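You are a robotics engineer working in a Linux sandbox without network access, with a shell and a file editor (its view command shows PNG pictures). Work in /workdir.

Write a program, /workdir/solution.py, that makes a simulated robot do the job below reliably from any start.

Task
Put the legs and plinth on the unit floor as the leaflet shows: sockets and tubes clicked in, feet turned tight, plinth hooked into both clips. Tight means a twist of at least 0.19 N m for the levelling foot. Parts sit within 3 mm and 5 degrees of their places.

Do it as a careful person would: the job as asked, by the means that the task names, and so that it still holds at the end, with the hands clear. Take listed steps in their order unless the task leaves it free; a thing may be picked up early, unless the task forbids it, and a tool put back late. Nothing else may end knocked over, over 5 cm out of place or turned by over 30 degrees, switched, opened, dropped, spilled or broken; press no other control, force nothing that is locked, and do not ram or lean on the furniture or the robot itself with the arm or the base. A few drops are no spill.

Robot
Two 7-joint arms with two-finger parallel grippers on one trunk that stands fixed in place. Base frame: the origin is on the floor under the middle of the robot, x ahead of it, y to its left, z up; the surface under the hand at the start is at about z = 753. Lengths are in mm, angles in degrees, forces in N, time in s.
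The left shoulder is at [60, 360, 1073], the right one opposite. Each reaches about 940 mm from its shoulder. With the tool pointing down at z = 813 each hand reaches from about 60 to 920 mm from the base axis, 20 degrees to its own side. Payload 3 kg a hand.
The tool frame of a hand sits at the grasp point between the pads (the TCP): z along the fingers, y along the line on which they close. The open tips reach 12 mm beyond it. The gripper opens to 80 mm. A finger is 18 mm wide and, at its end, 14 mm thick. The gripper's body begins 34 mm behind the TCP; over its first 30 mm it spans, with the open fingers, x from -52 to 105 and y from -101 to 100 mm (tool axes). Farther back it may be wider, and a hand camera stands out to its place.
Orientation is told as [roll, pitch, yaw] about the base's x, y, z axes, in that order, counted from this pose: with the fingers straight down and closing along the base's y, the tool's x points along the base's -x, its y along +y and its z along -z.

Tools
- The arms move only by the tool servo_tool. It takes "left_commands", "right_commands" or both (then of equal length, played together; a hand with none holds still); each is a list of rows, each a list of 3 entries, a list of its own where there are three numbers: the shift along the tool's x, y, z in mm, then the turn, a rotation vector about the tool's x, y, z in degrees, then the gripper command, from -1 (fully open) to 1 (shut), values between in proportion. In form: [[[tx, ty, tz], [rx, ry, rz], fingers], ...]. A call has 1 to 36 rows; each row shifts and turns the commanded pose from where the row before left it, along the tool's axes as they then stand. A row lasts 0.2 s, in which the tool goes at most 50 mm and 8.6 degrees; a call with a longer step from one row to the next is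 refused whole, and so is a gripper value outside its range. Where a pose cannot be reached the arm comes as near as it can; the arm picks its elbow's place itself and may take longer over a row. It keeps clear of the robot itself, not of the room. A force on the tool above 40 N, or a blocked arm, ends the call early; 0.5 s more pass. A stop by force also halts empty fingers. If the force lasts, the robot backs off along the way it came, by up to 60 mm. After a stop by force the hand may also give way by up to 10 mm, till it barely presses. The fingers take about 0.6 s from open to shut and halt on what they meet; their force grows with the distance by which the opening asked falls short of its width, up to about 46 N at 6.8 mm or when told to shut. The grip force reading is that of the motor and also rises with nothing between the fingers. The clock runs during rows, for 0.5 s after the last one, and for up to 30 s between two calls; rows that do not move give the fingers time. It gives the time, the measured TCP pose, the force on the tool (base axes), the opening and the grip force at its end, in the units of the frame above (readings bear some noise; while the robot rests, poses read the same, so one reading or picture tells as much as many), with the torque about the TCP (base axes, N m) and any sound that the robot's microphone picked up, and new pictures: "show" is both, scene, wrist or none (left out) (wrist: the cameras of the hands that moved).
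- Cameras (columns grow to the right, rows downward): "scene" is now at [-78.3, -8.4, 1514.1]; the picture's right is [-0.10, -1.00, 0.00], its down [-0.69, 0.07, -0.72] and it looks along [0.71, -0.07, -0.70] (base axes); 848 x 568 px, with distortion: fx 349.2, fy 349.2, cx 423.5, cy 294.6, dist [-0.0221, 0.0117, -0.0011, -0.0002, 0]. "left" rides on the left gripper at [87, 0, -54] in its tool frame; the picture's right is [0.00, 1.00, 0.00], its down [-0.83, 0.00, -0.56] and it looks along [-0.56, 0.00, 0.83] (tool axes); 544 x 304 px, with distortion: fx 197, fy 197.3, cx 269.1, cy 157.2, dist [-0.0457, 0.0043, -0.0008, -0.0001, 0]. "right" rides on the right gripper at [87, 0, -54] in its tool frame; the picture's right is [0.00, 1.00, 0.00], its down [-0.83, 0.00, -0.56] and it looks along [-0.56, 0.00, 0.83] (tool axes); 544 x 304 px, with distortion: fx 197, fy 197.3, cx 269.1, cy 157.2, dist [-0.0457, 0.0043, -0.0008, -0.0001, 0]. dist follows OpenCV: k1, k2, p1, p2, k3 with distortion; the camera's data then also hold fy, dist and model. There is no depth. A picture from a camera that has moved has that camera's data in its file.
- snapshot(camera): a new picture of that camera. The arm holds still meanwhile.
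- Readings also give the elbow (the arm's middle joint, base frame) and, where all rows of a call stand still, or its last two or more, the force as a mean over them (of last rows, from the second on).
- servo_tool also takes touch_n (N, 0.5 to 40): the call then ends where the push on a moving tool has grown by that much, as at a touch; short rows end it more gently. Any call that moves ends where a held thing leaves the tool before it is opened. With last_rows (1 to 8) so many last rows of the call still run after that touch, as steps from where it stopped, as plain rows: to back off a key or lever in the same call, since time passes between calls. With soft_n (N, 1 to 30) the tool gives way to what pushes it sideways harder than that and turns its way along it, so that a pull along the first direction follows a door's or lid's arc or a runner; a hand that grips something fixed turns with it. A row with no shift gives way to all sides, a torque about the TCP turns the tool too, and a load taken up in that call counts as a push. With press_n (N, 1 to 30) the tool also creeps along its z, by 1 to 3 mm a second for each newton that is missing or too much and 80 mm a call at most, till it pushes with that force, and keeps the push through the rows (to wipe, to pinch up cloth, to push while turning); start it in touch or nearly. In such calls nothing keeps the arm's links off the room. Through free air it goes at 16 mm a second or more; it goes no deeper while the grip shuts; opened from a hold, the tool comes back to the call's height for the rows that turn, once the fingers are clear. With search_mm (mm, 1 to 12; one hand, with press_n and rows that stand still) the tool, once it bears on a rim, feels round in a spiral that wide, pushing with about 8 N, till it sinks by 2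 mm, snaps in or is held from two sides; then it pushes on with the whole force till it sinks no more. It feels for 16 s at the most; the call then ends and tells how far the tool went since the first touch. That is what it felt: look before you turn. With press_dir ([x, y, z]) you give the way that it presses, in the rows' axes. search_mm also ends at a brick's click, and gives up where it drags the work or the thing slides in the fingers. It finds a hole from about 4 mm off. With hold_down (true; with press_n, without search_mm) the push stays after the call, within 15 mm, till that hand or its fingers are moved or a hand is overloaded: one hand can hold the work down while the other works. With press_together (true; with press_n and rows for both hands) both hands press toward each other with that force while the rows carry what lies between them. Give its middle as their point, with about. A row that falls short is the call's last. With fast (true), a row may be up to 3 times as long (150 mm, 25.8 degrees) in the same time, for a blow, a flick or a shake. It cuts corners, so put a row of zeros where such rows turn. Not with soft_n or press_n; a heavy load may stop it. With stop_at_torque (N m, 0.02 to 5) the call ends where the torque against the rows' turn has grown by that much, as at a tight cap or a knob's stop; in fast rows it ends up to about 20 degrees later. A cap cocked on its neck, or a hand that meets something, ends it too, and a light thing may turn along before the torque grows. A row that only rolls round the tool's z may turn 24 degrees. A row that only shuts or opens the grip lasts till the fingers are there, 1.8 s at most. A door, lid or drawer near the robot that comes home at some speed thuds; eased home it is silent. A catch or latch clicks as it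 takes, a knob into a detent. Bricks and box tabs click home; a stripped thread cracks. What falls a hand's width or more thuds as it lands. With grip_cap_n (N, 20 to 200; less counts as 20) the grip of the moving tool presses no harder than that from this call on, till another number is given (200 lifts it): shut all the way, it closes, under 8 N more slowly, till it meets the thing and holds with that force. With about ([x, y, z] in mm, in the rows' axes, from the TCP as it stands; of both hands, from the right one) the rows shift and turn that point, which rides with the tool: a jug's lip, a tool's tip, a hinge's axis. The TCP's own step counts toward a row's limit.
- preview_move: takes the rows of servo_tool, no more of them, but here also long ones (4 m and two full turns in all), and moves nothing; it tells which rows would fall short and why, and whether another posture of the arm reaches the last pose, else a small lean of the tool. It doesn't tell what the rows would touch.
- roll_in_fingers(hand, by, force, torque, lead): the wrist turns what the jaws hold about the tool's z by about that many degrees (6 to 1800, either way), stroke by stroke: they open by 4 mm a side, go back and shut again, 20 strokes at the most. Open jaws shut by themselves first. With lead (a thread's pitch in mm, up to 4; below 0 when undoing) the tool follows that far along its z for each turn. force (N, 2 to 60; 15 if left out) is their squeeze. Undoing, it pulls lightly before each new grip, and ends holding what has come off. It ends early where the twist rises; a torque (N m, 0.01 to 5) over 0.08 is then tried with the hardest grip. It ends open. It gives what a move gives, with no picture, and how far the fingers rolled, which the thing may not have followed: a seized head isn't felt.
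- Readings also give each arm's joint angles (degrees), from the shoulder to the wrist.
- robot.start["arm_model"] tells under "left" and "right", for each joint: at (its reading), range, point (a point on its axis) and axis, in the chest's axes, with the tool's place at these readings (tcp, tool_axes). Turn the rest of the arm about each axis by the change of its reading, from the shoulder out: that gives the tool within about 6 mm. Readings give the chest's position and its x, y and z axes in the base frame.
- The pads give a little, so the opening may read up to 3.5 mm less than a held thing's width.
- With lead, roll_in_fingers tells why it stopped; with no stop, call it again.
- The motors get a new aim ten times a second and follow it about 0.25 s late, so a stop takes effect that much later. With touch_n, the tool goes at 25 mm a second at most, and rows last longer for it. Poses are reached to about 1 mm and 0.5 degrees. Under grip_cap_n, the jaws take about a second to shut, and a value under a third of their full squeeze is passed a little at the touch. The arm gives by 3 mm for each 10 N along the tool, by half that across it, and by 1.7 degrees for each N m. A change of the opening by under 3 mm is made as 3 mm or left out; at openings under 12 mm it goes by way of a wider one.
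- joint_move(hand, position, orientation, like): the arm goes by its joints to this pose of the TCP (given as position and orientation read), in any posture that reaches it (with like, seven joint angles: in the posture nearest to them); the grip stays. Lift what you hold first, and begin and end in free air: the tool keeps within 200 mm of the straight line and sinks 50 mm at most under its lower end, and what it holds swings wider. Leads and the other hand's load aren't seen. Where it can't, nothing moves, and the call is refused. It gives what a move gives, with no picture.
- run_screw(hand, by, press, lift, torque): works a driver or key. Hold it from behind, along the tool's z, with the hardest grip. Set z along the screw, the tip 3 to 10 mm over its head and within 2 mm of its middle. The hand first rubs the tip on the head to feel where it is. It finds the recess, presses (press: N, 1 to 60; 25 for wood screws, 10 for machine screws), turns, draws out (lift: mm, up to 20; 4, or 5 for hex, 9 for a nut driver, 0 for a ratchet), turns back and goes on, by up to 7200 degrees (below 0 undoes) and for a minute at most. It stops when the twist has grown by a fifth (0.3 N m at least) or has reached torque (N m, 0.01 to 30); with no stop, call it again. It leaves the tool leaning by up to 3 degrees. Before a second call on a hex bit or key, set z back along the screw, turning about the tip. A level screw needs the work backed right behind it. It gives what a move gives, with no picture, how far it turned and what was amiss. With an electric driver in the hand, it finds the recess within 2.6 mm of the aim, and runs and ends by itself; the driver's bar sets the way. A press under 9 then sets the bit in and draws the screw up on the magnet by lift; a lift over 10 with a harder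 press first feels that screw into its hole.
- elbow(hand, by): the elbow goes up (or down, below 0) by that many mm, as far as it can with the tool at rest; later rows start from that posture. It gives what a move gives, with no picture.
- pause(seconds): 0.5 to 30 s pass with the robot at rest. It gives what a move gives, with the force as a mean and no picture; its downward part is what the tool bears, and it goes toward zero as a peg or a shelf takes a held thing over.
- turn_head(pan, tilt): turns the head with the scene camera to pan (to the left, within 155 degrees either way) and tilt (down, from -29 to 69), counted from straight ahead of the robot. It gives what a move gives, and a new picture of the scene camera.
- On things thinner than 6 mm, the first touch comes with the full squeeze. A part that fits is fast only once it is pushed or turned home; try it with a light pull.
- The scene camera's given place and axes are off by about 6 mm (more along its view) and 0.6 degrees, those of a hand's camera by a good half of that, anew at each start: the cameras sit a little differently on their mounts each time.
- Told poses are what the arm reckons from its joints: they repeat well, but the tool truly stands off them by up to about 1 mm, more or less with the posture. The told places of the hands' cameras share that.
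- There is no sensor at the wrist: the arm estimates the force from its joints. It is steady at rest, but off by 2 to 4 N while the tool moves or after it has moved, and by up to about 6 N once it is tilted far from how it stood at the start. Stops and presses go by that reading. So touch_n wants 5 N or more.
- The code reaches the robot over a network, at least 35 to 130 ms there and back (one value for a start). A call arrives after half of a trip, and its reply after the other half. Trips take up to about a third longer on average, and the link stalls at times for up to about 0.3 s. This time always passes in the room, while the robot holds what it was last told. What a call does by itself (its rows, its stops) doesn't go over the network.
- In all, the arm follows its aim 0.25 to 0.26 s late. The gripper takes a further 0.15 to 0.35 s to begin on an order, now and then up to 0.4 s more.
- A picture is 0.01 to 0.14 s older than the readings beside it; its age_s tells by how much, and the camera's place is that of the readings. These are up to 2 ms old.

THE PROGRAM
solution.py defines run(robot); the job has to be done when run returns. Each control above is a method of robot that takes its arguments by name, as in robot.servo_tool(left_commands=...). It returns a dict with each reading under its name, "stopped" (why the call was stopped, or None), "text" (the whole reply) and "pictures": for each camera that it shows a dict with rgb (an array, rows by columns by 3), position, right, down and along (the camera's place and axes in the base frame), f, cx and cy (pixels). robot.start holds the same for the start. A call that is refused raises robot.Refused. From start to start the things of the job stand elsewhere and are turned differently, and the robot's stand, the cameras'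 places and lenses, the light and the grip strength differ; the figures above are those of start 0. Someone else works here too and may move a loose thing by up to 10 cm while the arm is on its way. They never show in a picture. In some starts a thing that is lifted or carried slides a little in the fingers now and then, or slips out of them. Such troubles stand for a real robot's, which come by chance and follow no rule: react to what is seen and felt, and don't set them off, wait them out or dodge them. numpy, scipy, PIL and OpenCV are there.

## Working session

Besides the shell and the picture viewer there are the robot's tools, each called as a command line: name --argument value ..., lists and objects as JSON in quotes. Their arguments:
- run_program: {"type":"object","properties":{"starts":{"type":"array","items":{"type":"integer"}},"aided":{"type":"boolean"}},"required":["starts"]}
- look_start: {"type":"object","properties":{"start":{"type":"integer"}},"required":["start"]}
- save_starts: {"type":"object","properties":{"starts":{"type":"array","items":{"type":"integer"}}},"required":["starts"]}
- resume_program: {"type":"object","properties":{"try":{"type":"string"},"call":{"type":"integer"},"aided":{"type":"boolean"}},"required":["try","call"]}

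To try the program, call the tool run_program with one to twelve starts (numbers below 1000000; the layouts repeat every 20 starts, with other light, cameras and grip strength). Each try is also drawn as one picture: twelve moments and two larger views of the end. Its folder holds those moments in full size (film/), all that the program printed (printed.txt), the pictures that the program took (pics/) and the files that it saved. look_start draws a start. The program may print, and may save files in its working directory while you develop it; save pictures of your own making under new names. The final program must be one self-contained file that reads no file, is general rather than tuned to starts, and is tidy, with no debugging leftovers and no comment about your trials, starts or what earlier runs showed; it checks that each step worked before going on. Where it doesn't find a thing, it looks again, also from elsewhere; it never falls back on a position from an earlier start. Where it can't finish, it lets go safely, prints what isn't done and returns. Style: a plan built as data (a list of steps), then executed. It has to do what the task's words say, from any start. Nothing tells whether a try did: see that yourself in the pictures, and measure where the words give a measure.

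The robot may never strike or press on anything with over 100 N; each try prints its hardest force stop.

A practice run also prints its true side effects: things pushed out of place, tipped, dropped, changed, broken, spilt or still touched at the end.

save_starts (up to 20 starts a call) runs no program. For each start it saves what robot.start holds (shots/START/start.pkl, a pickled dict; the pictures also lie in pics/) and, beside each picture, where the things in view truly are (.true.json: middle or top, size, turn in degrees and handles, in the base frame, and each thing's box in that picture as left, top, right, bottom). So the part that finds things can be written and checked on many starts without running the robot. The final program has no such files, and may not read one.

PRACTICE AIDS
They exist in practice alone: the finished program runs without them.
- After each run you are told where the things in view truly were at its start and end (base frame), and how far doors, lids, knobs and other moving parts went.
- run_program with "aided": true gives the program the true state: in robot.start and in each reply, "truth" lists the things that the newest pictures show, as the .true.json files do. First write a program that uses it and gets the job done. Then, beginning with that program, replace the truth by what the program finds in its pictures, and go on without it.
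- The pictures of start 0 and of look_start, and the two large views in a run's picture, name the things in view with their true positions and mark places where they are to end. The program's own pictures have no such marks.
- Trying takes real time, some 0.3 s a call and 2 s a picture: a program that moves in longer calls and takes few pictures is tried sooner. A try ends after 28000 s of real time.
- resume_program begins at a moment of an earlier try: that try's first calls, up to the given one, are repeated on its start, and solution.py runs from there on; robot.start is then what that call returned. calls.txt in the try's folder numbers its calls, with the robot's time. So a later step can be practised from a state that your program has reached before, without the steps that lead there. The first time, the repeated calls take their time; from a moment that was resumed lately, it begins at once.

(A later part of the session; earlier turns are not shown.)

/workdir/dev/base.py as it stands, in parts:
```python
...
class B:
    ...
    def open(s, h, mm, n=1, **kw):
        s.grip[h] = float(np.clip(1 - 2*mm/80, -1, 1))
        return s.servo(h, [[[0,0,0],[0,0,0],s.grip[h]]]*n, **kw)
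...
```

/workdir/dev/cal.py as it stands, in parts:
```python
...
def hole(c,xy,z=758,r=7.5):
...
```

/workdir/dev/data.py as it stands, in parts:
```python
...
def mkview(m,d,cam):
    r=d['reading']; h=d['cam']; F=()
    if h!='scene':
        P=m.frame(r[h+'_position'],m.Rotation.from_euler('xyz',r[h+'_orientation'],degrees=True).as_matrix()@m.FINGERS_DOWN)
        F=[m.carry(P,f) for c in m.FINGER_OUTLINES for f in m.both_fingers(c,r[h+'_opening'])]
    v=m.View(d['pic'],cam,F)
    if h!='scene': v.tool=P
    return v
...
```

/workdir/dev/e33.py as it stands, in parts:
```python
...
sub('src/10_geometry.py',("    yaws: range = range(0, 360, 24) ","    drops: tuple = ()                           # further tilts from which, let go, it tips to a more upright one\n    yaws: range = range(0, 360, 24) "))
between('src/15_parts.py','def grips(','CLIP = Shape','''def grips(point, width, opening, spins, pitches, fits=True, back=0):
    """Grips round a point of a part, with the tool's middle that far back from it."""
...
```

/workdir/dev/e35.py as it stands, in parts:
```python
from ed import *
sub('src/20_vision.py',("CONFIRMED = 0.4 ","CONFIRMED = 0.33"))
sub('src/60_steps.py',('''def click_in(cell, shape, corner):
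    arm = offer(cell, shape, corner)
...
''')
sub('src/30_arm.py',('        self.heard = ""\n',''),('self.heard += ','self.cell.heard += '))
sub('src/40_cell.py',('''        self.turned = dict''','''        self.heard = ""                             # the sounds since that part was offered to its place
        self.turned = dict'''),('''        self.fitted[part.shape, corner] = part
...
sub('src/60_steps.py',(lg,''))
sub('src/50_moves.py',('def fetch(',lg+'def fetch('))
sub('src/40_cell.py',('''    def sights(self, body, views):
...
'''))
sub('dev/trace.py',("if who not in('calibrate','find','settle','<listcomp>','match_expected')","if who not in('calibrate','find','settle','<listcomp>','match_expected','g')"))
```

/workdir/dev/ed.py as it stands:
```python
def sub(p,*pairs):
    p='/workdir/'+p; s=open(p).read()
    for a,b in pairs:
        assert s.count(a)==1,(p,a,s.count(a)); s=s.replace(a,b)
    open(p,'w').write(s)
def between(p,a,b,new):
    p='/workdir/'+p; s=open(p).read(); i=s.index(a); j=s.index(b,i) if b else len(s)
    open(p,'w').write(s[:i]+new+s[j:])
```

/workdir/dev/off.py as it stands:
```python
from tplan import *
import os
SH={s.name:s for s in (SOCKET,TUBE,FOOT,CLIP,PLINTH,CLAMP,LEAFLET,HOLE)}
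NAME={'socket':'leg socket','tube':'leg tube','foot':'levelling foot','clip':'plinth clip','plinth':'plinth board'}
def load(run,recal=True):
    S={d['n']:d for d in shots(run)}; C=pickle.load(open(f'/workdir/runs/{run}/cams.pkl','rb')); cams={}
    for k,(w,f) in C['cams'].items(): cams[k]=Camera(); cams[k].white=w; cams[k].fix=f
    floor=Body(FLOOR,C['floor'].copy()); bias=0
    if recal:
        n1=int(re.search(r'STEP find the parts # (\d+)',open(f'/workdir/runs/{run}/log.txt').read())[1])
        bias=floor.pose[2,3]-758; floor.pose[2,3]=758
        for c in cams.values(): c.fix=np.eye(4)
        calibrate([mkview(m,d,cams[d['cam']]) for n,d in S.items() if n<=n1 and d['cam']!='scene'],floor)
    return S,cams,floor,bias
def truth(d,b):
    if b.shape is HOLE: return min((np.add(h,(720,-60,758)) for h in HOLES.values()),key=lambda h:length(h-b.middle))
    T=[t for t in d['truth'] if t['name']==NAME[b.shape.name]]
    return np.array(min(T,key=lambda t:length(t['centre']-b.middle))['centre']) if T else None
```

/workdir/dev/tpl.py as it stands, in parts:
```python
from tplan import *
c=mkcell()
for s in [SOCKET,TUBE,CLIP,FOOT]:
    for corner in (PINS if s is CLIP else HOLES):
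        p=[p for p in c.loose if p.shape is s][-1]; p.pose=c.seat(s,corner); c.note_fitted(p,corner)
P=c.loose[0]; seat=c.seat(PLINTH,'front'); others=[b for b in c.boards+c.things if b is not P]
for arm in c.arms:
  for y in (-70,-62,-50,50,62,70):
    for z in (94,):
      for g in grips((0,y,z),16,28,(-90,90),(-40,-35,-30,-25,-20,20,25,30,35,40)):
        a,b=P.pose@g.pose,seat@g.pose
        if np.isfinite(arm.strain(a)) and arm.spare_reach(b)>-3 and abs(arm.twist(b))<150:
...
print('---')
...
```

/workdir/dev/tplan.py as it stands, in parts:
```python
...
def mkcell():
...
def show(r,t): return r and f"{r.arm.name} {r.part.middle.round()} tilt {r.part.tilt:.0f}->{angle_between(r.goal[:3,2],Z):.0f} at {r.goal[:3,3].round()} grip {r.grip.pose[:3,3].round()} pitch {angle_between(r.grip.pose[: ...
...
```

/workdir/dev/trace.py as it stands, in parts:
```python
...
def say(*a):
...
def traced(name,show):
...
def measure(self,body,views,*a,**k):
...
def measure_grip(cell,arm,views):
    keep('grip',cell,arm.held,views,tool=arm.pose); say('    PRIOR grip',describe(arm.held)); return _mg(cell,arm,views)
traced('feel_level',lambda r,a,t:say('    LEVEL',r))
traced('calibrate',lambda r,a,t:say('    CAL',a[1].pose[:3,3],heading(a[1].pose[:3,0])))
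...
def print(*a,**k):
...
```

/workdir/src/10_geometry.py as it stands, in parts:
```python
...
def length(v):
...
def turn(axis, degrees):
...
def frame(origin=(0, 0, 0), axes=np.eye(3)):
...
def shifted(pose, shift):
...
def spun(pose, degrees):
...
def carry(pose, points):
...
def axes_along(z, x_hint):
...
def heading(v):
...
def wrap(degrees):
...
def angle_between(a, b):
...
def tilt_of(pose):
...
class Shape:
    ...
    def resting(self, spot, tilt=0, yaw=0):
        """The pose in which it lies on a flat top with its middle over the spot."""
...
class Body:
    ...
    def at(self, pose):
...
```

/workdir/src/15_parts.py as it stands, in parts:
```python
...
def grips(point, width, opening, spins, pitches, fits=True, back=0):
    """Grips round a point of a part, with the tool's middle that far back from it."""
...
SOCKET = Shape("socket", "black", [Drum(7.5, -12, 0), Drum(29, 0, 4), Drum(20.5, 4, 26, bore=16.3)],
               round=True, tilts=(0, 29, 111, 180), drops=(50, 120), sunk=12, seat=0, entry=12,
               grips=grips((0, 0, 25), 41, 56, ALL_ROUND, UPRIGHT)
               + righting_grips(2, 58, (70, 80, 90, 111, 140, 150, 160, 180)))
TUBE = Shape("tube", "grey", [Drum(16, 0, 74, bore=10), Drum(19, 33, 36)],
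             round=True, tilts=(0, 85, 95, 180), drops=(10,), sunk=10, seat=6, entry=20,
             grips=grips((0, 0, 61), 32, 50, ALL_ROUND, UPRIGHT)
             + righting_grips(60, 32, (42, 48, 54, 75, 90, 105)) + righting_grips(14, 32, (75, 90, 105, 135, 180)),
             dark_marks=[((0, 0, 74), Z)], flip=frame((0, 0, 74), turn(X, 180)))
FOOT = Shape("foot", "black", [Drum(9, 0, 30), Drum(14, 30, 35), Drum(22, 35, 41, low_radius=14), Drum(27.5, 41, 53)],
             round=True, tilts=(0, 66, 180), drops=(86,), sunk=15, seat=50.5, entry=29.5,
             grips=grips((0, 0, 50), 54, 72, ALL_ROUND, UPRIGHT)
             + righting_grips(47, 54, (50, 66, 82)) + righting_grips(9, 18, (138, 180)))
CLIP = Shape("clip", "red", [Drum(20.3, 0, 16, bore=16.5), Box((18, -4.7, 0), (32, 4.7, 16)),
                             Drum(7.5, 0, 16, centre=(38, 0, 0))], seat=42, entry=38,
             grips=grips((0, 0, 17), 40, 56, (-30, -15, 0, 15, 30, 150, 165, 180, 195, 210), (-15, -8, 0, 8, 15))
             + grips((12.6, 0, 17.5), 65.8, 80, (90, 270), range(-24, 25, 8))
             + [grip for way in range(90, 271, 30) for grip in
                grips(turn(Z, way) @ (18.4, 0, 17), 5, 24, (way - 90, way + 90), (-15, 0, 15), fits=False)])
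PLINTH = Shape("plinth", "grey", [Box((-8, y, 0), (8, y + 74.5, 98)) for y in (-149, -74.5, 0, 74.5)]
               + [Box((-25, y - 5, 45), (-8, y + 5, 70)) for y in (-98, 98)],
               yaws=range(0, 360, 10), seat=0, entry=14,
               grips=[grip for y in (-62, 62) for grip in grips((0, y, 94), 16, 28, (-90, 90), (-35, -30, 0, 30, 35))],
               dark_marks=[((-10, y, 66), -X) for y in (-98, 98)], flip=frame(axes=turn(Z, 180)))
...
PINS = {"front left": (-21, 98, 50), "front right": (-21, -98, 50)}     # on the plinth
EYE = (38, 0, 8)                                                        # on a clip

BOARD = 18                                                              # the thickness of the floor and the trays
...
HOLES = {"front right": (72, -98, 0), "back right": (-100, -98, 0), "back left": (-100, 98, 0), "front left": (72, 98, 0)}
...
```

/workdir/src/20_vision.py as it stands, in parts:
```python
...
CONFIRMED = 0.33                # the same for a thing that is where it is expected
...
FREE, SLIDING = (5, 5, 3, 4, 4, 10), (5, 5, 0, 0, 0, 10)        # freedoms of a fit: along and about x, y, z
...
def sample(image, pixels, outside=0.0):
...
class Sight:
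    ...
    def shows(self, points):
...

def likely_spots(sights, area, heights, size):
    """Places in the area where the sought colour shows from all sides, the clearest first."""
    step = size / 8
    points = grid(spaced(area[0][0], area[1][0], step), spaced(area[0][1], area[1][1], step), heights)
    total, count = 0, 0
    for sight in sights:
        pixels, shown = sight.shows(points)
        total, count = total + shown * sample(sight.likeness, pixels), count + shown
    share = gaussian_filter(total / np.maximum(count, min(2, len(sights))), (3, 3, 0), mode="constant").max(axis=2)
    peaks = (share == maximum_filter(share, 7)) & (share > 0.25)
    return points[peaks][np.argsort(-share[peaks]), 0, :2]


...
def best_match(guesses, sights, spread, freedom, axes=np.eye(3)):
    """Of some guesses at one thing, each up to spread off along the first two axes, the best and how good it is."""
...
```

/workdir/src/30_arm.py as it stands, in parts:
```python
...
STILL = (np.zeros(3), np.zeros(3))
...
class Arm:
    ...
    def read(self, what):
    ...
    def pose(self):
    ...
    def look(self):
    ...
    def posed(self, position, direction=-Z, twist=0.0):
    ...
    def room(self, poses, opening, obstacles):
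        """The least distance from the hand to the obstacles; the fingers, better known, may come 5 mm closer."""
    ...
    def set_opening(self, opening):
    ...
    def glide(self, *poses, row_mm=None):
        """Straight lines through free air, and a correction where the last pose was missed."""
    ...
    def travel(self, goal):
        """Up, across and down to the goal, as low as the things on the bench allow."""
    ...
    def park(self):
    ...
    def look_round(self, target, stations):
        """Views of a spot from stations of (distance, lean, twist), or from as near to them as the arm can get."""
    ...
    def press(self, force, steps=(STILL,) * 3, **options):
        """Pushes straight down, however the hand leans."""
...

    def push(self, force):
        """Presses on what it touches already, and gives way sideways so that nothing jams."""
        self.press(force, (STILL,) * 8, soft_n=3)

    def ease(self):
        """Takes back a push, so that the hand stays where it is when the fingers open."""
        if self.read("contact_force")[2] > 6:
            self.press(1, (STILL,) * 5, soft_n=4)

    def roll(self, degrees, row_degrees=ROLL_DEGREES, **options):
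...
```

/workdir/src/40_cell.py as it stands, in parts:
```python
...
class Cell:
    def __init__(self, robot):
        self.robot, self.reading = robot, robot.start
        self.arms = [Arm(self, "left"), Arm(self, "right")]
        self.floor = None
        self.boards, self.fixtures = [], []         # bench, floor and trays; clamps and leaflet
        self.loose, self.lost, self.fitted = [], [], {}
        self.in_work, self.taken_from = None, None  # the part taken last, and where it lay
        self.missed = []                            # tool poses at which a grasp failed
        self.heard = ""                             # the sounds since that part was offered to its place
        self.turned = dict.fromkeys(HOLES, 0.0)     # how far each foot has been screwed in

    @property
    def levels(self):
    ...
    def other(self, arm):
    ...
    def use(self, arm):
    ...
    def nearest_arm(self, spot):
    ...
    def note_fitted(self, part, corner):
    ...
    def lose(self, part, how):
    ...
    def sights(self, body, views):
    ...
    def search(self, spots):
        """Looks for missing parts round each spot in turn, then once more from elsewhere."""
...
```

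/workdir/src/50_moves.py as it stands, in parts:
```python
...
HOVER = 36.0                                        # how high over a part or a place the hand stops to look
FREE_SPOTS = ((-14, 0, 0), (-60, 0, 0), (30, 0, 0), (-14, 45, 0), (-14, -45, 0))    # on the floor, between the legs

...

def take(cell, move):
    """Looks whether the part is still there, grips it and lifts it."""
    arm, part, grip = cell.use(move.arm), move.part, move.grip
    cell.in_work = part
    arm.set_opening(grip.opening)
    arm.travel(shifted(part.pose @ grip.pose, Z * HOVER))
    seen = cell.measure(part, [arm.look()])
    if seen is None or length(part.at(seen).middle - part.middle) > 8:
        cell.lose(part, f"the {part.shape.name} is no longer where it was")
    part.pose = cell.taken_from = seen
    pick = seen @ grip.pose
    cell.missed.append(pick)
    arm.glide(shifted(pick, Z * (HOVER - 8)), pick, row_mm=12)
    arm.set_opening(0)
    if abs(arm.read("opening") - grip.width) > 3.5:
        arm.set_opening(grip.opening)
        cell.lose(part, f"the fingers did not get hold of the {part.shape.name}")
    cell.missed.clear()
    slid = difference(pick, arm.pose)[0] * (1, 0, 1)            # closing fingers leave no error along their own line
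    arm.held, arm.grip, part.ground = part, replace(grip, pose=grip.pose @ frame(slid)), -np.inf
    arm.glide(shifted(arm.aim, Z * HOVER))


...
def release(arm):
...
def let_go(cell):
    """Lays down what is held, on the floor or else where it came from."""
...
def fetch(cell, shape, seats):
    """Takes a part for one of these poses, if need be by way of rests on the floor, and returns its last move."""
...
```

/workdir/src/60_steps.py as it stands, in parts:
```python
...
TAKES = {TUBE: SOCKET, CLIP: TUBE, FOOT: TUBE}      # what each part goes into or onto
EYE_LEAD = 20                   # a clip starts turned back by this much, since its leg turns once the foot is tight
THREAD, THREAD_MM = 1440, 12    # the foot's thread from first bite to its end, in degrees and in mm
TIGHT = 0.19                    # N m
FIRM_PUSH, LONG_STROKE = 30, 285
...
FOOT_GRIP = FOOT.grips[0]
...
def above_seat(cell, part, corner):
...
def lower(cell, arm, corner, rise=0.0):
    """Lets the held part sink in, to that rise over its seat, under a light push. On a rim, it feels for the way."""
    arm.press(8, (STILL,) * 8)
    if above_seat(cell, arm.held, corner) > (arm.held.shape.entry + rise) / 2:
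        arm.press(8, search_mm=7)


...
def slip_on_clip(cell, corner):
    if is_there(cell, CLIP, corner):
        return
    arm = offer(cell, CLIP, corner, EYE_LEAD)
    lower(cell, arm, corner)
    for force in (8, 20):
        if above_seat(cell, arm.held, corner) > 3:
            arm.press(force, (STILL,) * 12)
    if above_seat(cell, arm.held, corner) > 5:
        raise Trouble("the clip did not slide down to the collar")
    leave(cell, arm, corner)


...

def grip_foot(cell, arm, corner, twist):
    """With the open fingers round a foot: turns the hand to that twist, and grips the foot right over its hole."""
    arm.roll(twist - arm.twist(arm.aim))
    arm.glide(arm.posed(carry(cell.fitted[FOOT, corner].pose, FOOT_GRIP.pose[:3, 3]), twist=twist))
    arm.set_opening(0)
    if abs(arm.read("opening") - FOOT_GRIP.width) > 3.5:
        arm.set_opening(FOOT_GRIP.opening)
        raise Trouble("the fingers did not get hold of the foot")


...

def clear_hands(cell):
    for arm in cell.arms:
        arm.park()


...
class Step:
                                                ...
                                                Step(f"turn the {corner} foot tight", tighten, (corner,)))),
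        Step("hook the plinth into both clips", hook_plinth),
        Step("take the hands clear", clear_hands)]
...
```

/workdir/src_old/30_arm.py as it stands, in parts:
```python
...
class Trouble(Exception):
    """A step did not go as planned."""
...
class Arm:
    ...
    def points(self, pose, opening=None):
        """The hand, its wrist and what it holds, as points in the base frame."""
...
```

View /workdir/pics/cl.png

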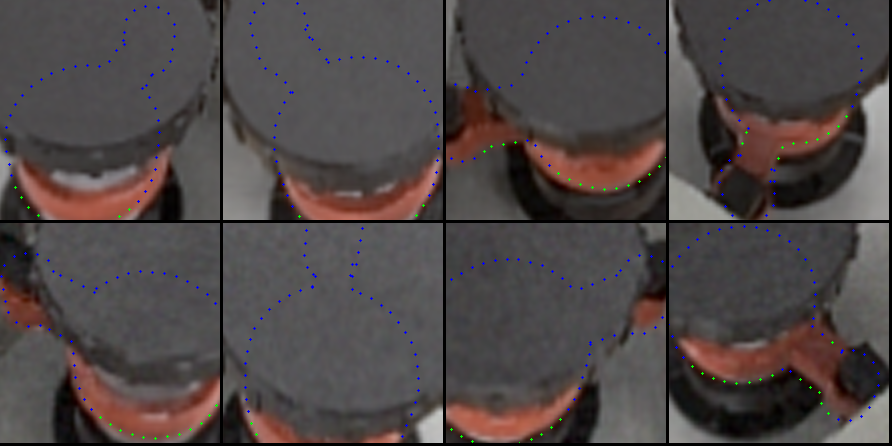

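```bash
cd /workdir/dev && cat > e36.py <<'EOF'
from ed import *
sub('src/30_arm.py',('''        if self.read("contact_force")[2] > 6:
            self.press(1, (STILL,) * 5, soft_n=4)''','''        if self.read("contact_force")[2] > 7:
            self.press(4, (STILL,) * 5, soft_n=4)'''),
('''    def push(self, force):''','''    def sink(self, force):
        """Goes down under that push till it gets no further."""
        for _ in range(6):
            before = self.pose[2, 3]
            self.press(force, (STILL,) * 7)
            if self.pose[2, 3] > before - 1.5:
                return

    def push(self, force):'''))
sub('src/50_moves.py',("(-14, 0, 0), (-60, 0, 0),","(-14, 0, 0), (-45, 0, 0),"),
('''def take(cell, move):
    """Looks whether the part is still there, grips it and lifts it."""''','''def take(cell, move, lift=HOVER):
    """Looks whether the part is still there, grips it and lifts it."""'''),
('''-np.inf
    arm.glide(shifted(arm.aim, Z * HOVER))''','''-np.inf
    arm.glide(shifted(arm.aim, Z * lift))'''))
sub('src/40_cell.py',('''        self.turned = dict.fromkeys(HOLES, 0.0)     # how far each foot has been screwed in
''','''        self.turned = dict.fromkeys(HOLES, 0.0)     # how far each foot has been screwed in
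        self.aimed = set()                          # the corners whose clips are known to point to the plinth's side
'''))
sub('src/60_steps.py',('''    arm.press(8, (STILL,) * 8)
    if above_seat''','''    arm.sink(8)
    if above_seat'''),('''    for force in (8, 20):
        if above_seat(cell, arm.held, corner) > 3:
            arm.press(force, (STILL,) * 12)
''','''    for force in (8, 20):
        if above_seat(cell, arm.held, corner) > 3:
            arm.sink(force)
'''))
between('src/60_steps.py','def grip_foot(','def clear_hands','''def reach_for_foot(cell, corner):
    """Brings the open fingers of the nearer hand round a foot. Returns the arm."""
    foot = cell.fitted[FOOT, corner]
    arm = cell.nearest_arm(foot.middle)
    arm.set_opening(FOOT_GRIP.opening)
    arm.travel(arm.posed(carry(foot.pose, FOOT_GRIP.pose[:3, 3] + Z * HOVER)))
    arm.glide(shifted(arm.aim, -Z * HOVER), row_mm=12)
    return arm


def grip_foot(cell, arm, corner, twist):
    """With the open fingers round a foot: turns the hand to that twist, and grips the foot right over its hole."""
    arm.roll(twist - arm.twist(arm.aim))
    arm.glide(arm.posed(carry(cell.fitted[FOOT, corner].pose, FOOT_GRIP.pose[:3, 3]), twist=twist))
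    arm.set_opening(0)
    if abs(arm.read("opening") - FOOT_GRIP.width) > 3.5:
        arm.set_opening(FOOT_GRIP.opening)
        raise Trouble("the fingers did not get hold of the foot")


def leave_plumb(cell, arm, corner):
    """A leg has play in its socket. Two grips across each other set it plumb; then the hand rises and looks."""
    first = np.clip(arm.twist(arm.aim), arm.twist_range[0] + 90, arm.twist_range[1])
    for twist in (first, first - 90):
        grip_foot(cell, arm, corner, twist)
        arm.set_opening(FOOT_GRIP.opening)
    arm.glide(shifted(arm.aim, Z * HOVER))
    foot = cell.fitted[FOOT, corner]
    seen = cell.measure(foot, [arm.look()], 6, (3, 3, 6, 0, 0, 0))
    if seen is None or above_seat(cell, foot.at(seen), corner) > 4:
        raise Trouble("the foot has not gone down")


def stroke(cell, arm, corner, degrees, force, **options):
    """Grips a foot and turns it clockwise under a push. Tells whether the twist stopped it."""
    foot, (low, high) = cell.fitted[FOOT, corner], arm.twist_range
    twist = np.clip(arm.twist(arm.aim), low, high - degrees)
    grip_foot(cell, arm, corner, twist)
    arm.press(force)
    stopped = arm.roll(degrees, press_n=force, **options)
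    cell.turned[corner] += arm.twist(arm.pose) - twist
    foot.pose[2, 3] = cell.seat(FOOT, corner)[2, 3] + THREAD_MM * max(0, 1 - cell.turned[corner] / THREAD)
    arm.ease()
    arm.set_opening(FOOT_GRIP.opening)
    if stopped and "torque" not in stopped:
        raise Trouble(f"the turn of the foot was stopped ({stopped})")
    return bool(stopped)


def tighten(cell, corner):
    """Screws a foot down till the twist stops it. A firm push keeps the leg from turning along before that."""
    arm = reach_for_foot(cell, corner)
    while cell.turned[corner] < THREAD - 50:
        stroke(cell, arm, corner, min(LONG_STROKE, THREAD - 30 - cell.turned[corner]), 12)
    stops = (stroke(cell, arm, corner, degrees, FIRM_PUSH, row_degrees=6, stop_at_torque=TIGHT + margin)
             for degrees, margin in ((60, 0.12), (200, 0.12), (200, 0.1), (200, 0.08), (200, 0.05)))
    if not any(stops):
        raise Trouble("the foot does not get tight")
    cell.turned[corner] = max(cell.turned[corner], THREAD)
    stroke(cell, arm, corner, LAST_TURN, FIRM_PUSH)
    leave_plumb(cell, arm, corner)


def see_eye(cell, corner, views, turns):
    """How far the views show a clip's eye turned back from the plinth's side, trying these turns first; or None."""
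    clip, forward = cell.fitted[CLIP, corner], cell.seat(CLIP, corner)
    guesses = [clip.at(spun(forward, yaw)) for yaw in turns]
    seen, quality = best_match(guesses, cell.sights(clip, views), 3, (3, 3, 0, 0, 0, 10))
    if quality > CONFIRMED:
        clip.pose = frame(forward[:3, 3], seen.pose[:3, :3])
        return wrap(heading(clip.pose[:3, 0]) - heading(forward[:3, 0]))


def look_for_eye(cell, arm, corner):
    """Turns the hand over a foot till its camera sees the clip's eye from the side that it is on; as see_eye."""
    clip = cell.fitted[CLIP, corner]
    facing = np.clip(arm.twist(frame(arm.aim[:3, 3], axes_along(-Z, clip.pose[:3, 0]))), *arm.twist_range)
    for twist in (facing, *np.linspace(*arm.twist_range, 4)):
        arm.roll(twist - arm.twist(arm.aim))
        turned = see_eye(cell, corner, [arm.look()], range(0, 360, 10))
        if turned is not None and angle_between(clip.pose[:3, 0], arm.pose[:3, 0]) < 100:
            return turned
    raise Trouble("cannot see the clip's eye")


def aim_eye(cell, corner):
    """Turns the tight foot on, so that the leg and its clip follow, till the eye points to the plinth's side."""
    arm = reach_for_foot(cell, corner)
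    for _ in range(12):
        lacking = (look_for_eye(cell, arm, corner) + 2) % 360 - 2
        if lacking < 1.5:
            leave_plumb(cell, arm, corner)
            return cell.aimed.add(corner)
        stroke(cell, arm, corner, min(LONG_STROKE, lacking), FIRM_PUSH)
    raise Trouble("the clip's eye does not come round to the plinth's side")


def look_at_end(cell, arm):
    """Views of the plinth's place at the end that is on this arm's side."""
    target = carry(cell.seat(PLINTH, "front"), (-20, arm.side * 80, 60))
    return arm.look_round(target, [(210, 10, arm.side * twist) for twist in (-60, 45, 85, 120)])


def see_plinth(cell, plinth):
    """Looks at the hooked plinth from both ends, and tells how far its pins are off their places."""
    seat = plinth.pose = cell.seat(PLINTH, "front")
    views = [view for arm in cell.arms for view in look_at_end(cell, cell.use(arm))]
    guesses = [plinth.at(seat @ frame(Z * rise, turn(X, tip))) for rise in (0, 6, 12) for tip in (0, -3, 3)]
    seen, quality = best_match(guesses, cell.sights(plinth, views), 10, FREE)
    if quality < CONFIRMED:
        cell.lose(plinth, "the plinth is not in its place")
    plinth.pose, offs = seen.pose, []
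    for corner, pin in PINS.items():
        turned = see_eye(cell, corner, views, range(-40, 41, 8))
        if turned is None or length(carry(cell.fitted[CLIP, corner].pose, EYE) - carry(seen.pose, pin)) > 7:
            raise Trouble(f"the plinth is not hooked into the {corner} clip")
        offs.append(length(carry(seen.pose, pin) - carry(seat, pin)))
    return max(offs)


def hook_plinth(cell):
    """One hand carries the plinth; the other one's camera tells how it hangs in the fingers."""
    seat = cell.seat(PLINTH, "front")
    if cell.aimed != set(PINS):                 # an earlier go at it may have turned the clips
        fetch(cell, PLINTH, [seat])
        let_go(cell)
        for corner in PINS:
            aim_eye(cell, corner)
    move = fetch(cell, PLINTH, [seat])
    arm, plinth, watcher = move.arm, move.part, cell.other(move.arm)
    arm.travel(shifted(seat @ arm.grip.pose, Z * (PLINTH.entry + 12)))
    measure_grip(cell, arm, look_at_end(cell, watcher))
    arm.glide(shifted(seat @ arm.grip.pose, Z * (PLINTH.entry + 4)))
    watcher.park()
    cell.aimed.clear()
    lower(cell, arm, "front")
    if above_seat(cell, plinth, "front") > 5:
        raise Trouble("the plinth's pins did not go into the eyes")
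    for allowed in (2.0, 2.4, 2.8):
        release(arm)
        if see_plinth(cell, plinth) < allowed:
            return cell.note_fitted(plinth, "front")
        take(cell, move, lift=2)
        arm.glide(shifted(seat @ arm.grip.pose, 2 * Z))
        arm.sink(8)
    raise Trouble("the plinth does not stay in its place")


''')
sub('src/60_steps.py',('EYE_LEAD = 20                   # a clip starts turned back by this much, since its leg turns once the foot is tight\n',
'EYE_LEAD = 20                   # a clip starts turned back by this much, since its leg turns once the foot is tight\nLAST_TURN = 10                  # how far a tight foot is turned on for good measure\n'),
('''        Step("hook the plinth''','''        *(Step(f"aim the {corner} clip at the plinth's side", aim_eye, (corner,)) for corner in PINS),
        Step("hook the plinth'''))
sub('src/60_steps.py',("LAST_TURN = 10                  # how far a tight foot is turned on for good measure\n",""),
('''    stroke(cell, arm, corner, LAST_TURN, FIRM_PUSH)
''','''    if corner not in PINS:                      # the legs with clips get this last turn when their clips are aimed
        stroke(cell, arm, corner, EYE_LEAD, FIRM_PUSH)
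'''))
sub('dev/trace.py',("traced('feel_level'","traced('see_plinth',lambda r,a,t:say('    PINS OFF',r))\ntraced('feel_level'"))
EOF
python3 e36.py; python3 tpl.py | sed -n '/---/,$p' | cut -c1-170; grep -h "see_eye" ../runs/021_start{5,8,9,12,13,14,15}/log.txt | awk '{print $10, $(NF-2)}' | tr '\n' ';'; grep -h "check_plinth" ../runs/021_start*/log.txt | cut -c18-130; grep -h CAL ../runs/021_start*/log.txt
```

```text
---
right [ 725. -451.  807.] tilt 0->0 at [684. -60. 758.] grip [  0. -62.  94.] pitch 0 twist [-9, -69] spare [196, 140] 0.0s
plinth front True right [675. -60. 807.] tilt 0->0 at [851. -60. 758.] grip [  0. -62.  94.] pitch 30 twist [-81, -83] spare [167, 3] 0.0s
18.8 19.0;10.4 11.0;0.8 1.0;17.7 18.0;9.8 10.0;-0.1 0.0;0.2 0.0;-1.3 -1.0;14.8 15.0;3.4 3.0;0.6 1.0;18.7 19.0;9.8 10.0;0.8 0.0;1.4 1.0;-0.2 1.0;18.4 19.0;-132.0 13.0;12.6 13.0;0.7 1.0;20.8 21.0;20.0 20.0;2.2 3.0;0.4 1.0;2.0 0.0;0.9 1.0;23.7 24.0;14.1 14.0;-0.0 0.0;21.5 21.0;11.1 11.0;0.8 1.0;0.1 1.0;0.0 1.0;16.9 17.0;-134.1 12.0;11.7 12.0;0.1 1.0;20.2 20.0;178.9 6.0;5.4 6.0;-15.4 6.0;5.5 6.0;-173.3 1.0;0.9 1.0;-1.7 -1.0;0.8 -1.0;6.8 7.0;-173.7 1.0;-0.4 1.0;33.6 34.0;4.9 6.0;0.3 1.0;-0.2 0.0;-0.1 1.0;11.3 11.0;9.6 9.0;0.3 0.0;20.5 21.0;2.3 3.0;1.4 1.0;0.4 1.0;0.5 1.0;linth plinth [842.1, -59.4, 807.9] tilt 0 yaw 0.3 ERR [0.1, -0.4, 0.9] ttilt 0 tyaw 0.0 q 0.63
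linth plinth [841.6, -61.5, 807.3] tilt 0 yaw -0.2 ERR [-0.4, -0.5, 0.3] ttilt 0 tyaw 0.0 q 0.61
linth plinth [842.5, -61.3, 806.5] tilt 0 yaw -0.1 ERR [0.5, -1.3, -0.5] ttilt 0 tyaw 0.0 q 0.62
linth plinth [841.9, -61.3, 809.9] tilt 0 yaw 0.2 ERR [-1.1, -1.3, 2.9] ttilt 0 tyaw 0.0 q 0.70
linth plinth [842.7, -49.7, 806.2] tilt 0 yaw -0.7 ERR [0.7, 1.3, -0.8] ttilt 0 tyaw -1.0 q 0.59
linth plinth [841.2, -60.8, 808.3] tilt 0 yaw -0.1 ERR [-0.8, 0.2, 1.3] ttilt 0 tyaw 0.0 q 0.72
linth plinth [842.2, -59.7, 807.6] tilt 0 yaw 0.2 ERR [0.2, -0.7, 0.6] ttilt 0 tyaw 0.0 q 0.62
linth plinth [840.4, -58.2, 807.1] tilt 0 yaw -0.1 ERR [-0.6, 0.8, 0.1] ttilt 0 tyaw 0.0 q 0.67
    CAL [720.16, -60.28, 758.5] 0.03
    CAL [718.81, -60.34, 758.3] -0.07
    CAL [719.24, -61.73, 758.0] -0.15
    CAL [719.49, -61.94, 759.0] 0.09
    CAL [719.55, -58.75, 758.5] -0.08
    CAL [719.33, -60.55, 758.4] -0.01
    CAL [719.32, -60.3, 758.3] 0.06
    CAL [719.12, -59.5, 758.3] -0.2
```

```bash
cd /workdir/dev && cat > e37.py <<'EOF'
from ed import *
between('src/60_steps.py','def see_eye(','def aim_eye(','''def see_eye(cell, corner, views):
    """How far the views show a clip's eye turned back from the plinth's side, or None where it does not show."""
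    clip, forward = cell.fitted[CLIP, corner], cell.seat(CLIP, corner)
    sights = cell.sights(clip, views)
    poses = np.array([spun(forward, yaw) for yaw in range(0, 360, 6)])
    shares = coloured_share(sights, np.array([carry(pose, EYE_STALK) for pose in poses]))
    guesses = [clip.at(pose) for pose in poses[shares > max(0.6, shares.max() - 0.2)]]
    seen, quality = best_match(guesses, sights, 3, (3, 3, 0, 0, 0, 10)) if guesses else (None, 0)
    if quality > CONFIRMED:
        clip.pose = frame(forward[:3, 3], seen.pose[:3, :3])
        return wrap(heading(clip.pose[:3, 0]) - heading(forward[:3, 0]))


def look_for_eye(cell, arm, corner):
    """Turns the hand over a foot till its camera sees the clip's eye from the side that it is on; as see_eye."""
    clip = cell.fitted[CLIP, corner]
    facing = np.clip(arm.twist(frame(arm.aim[:3, 3], axes_along(-Z, clip.pose[:3, 0]))), *arm.twist_range)
    for twist in (facing, *np.linspace(*arm.twist_range, 5)):
        arm.roll(twist - arm.twist(arm.aim))
        turned = see_eye(cell, corner, [arm.look()])
        if turned is not None and angle_between(clip.pose[:3, 0], arm.pose[:3, 0]) < 70:
            return turned
    raise Trouble("cannot see the clip's eye")


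''')
sub('src/60_steps.py',("see_eye(cell, corner, views, range(-40, 41, 8))","see_eye(cell, corner, views)"),
("offs.append(length(carry(seen.pose, pin) - carry(seat, pin)))","offs.append(length((carry(seen.pose, pin) - carry(seat, pin))[:2]))"))
sub('src/15_parts.py',("EYE = (38, 0, 8)                                                        # on a clip\n","EYE, EYE_STALK = (38, 0, 8), [(x, 0, 8) for x in range(26, 42, 3)]      # on a clip\n"))
sub('src/20_vision.py',("def likely_spots(",'''def coloured_share(sights, points):
    """For each row of points: the share of those in view that have the sought colour."""
    total, count = 0, 0
    for sight in sights:
        pixels, shown = sight.shows(points)
        total, count = total + shown * sample(sight.likeness, pixels), count + shown
    return total.sum(axis=-1) / np.maximum(count.sum(axis=-1), points.shape[-2] / 2)


def likely_spots('''))
EOF
python3 e37.py; cat > t7.py <<'EOF'
from off import *
import sys
for run in sys.argv[1:]:
    S,cams,floor,bias=load(run,False); c=mkcell(); c.floor=floor
    for s in [SOCKET,TUBE,CLIP,FOOT]:
        for corner in (PINS if s is CLIP else HOLES):
            p=[p for p in c.loose if p.shape is s][-1]; p.pose=c.seat(s,corner); c.note_fitted(p,corner)
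    L=open(f'/workdir/runs/{run}/log.txt').read().split('\n'); out=[]; pics=[]; P=c.loose[0]
    for l in L:
        if l.startswith('STEP'): step=l
        if 'picture' in l: pics.append(int(l.split()[0][1:]))
        if 'check_plinth' in l: P.pose=frame(np.array(eval(re.search(r'\[.*?\]',l)[0]))-PLINTH.middle)
        if 'see_eye' in l:
            y=eval(re.search(r'\[.*?\]',l)[0])[1]; corner='front left' if y>-60 else 'front right'; hook='hook' in step
            ns=pics[-8:] if hook else pics[-1:]
            V=[mkview(m,S[n],cams[S[n]['cam']]) for n in ns]; r=see_eye(c,corner,V); ty=float(l.split('tyaw')[1].split()[0])
            out.append(('H' if hook else f'[{abs(wrap(heading(V[0].tool[:3,0])-ty)):.0f}]')+(f'{r-ty:.1f}' if r is not None else 'None'))
    print(run,' '.join(out),flush=True)
EOF
export OMP_NUM_THREADS=1; (python3 t7.py 021_start{2,5,8,9} > /tmp/a.txt 2>&1 & python3 t7.py 021_start{12,13,14,15} > /tmp/b.txt 2>&1; wait); cat /tmp/a.txt /tmp/b.txt
```

```text
021_start2 [4]0.3 [20]-0.6 [9]-0.4 [11]-0.3 [1]-0.3 H-0.6 H-5.5 H1.1 H15.1
021_start5 [2]0.8 [8]-0.8 [9]-0.2 [2]-0.3 [8]0.1 [10]-0.2 H0.3 H-0.3
021_start8 [7]-0.2 [12]0.3 [3]-0.5 [1]0.9 [9]-0.1 [10]0.7 H0.1 H-1.4
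021_start9 [0]-0.4 [5]-0.4 [17]-0.2 [12]-0.5 [1]0.1 [1]0.1 [17]-0.5 [1]0.8 H1.5 H-0.1
021_start12 [3]-0.2 [10]0.1 [14]-0.7 [1]-0.3 [11]0.1 [10]-1.2 H-0.7 H-0.4
021_start13 [1]0.0 [5]0.0 [18]-0.3 [11]-0.9 [0]0.1 [14]-0.4 [105]-0.6 [155]None [55]-0.4 [4]0.1 [100]0.0 H-0.7 H0.5
021_start14 [12]0.4 [6]0.8 [30]-1.3 [12]-0.5 [28]-0.9 [4]-0.5 H0.2 H-2.2
021_start15 [9]0.3 [2]0.5 [9]-0.2 [0]-0.7 [18]-0.8 [1]0.1 H-0.5 H-0.7
```

```bash
cd /workdir/dev && cat > t8.py <<'EOF'
from tplan import *
c=mkcell(); arm=c.arms[1]
A=FOOT.resting(np.array([706,-60,758.]),180,0)
for drop in (86,90):
  B=FOOT.resting(np.array([706,-60,758.]),drop,0)
  for h,back in((9,6),(9,9),(5,9),(14,9)):
    out=[]
    for pitch in (128,132,136,140,144,148):
        best=None
        for g in grips((0,0,h),18,36,(0,180),(pitch,-pitch),False,back):
            a,b=A@g.pose,B@g.pose
            if tilt_of(b)<115: continue
            rm=lambda p,Bs:arm.room([p],36,Bs)
            r=(round(rm(a,[c.floor,Body(FOOT,A)])),round(rm(b,[c.floor])),round(180-tilt_of(b)))
            if best is None or min(r[:2])>min(best[:2]): best=r
        out.append((pitch,best))
    print(drop,h,back,out)
EOF
python3 t8.py
```

```text
86 9 6 [(128, (14, 1, 42)), (132, (-1, 20, 46)), (136, (7, 19, 50)), (140, (14, 14, 54)), (144, (14, 9, 58)), (148, (14, 4, 62))]
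86 9 9 [(128, (14, 3, 42)), (132, (1, 22, 46)), (136, (9, 21, 50)), (140, (14, 16, 54)), (144, (14, 11, 58)), (148, (14, 6, 62))]
86 5 9 [(128, (14, 5, 42)), (132, (5, 21, 46)), (136, (13, 21, 50)), (140, (14, 16, 54)), (144, (14, 10, 58)), (148, (14, 5, 62))]
86 14 9 [(128, (13, -2, 42)), (132, (14, -4, 46)), (136, (4, 22, 50)), (140, (13, 16, 54)), (144, (14, 11, 58)), (148, (14, 6, 62))]
90 9 6 [(128, (14, 5, 38)), (132, (14, 1, 42)), (136, (7, 22, 46)), (140, (14, 22, 50)), (144, (14, 17, 54)), (148, (14, 11, 58))]
90 9 9 [(128, (14, 8, 38)), (132, (14, 3, 42)), (136, (9, 24, 46)), (140, (14, 24, 50)), (144, (14, 18, 54)), (148, (14, 13, 58))]
90 5 9 [(128, (14, 11, 38)), (132, (14, 7, 42)), (136, (13, 24, 46)), (140, (14, 24, 50)), (144, (14, 18, 54)), (148, (14, 13, 58))]
90 14 9 [(128, (13, 6, 38)), (132, (14, -2, 42)), (136, (4, 24, 46)), (140, (13, 24, 50)), (144, (14, 18, 54)), (148, (14, 13, 58))]
```

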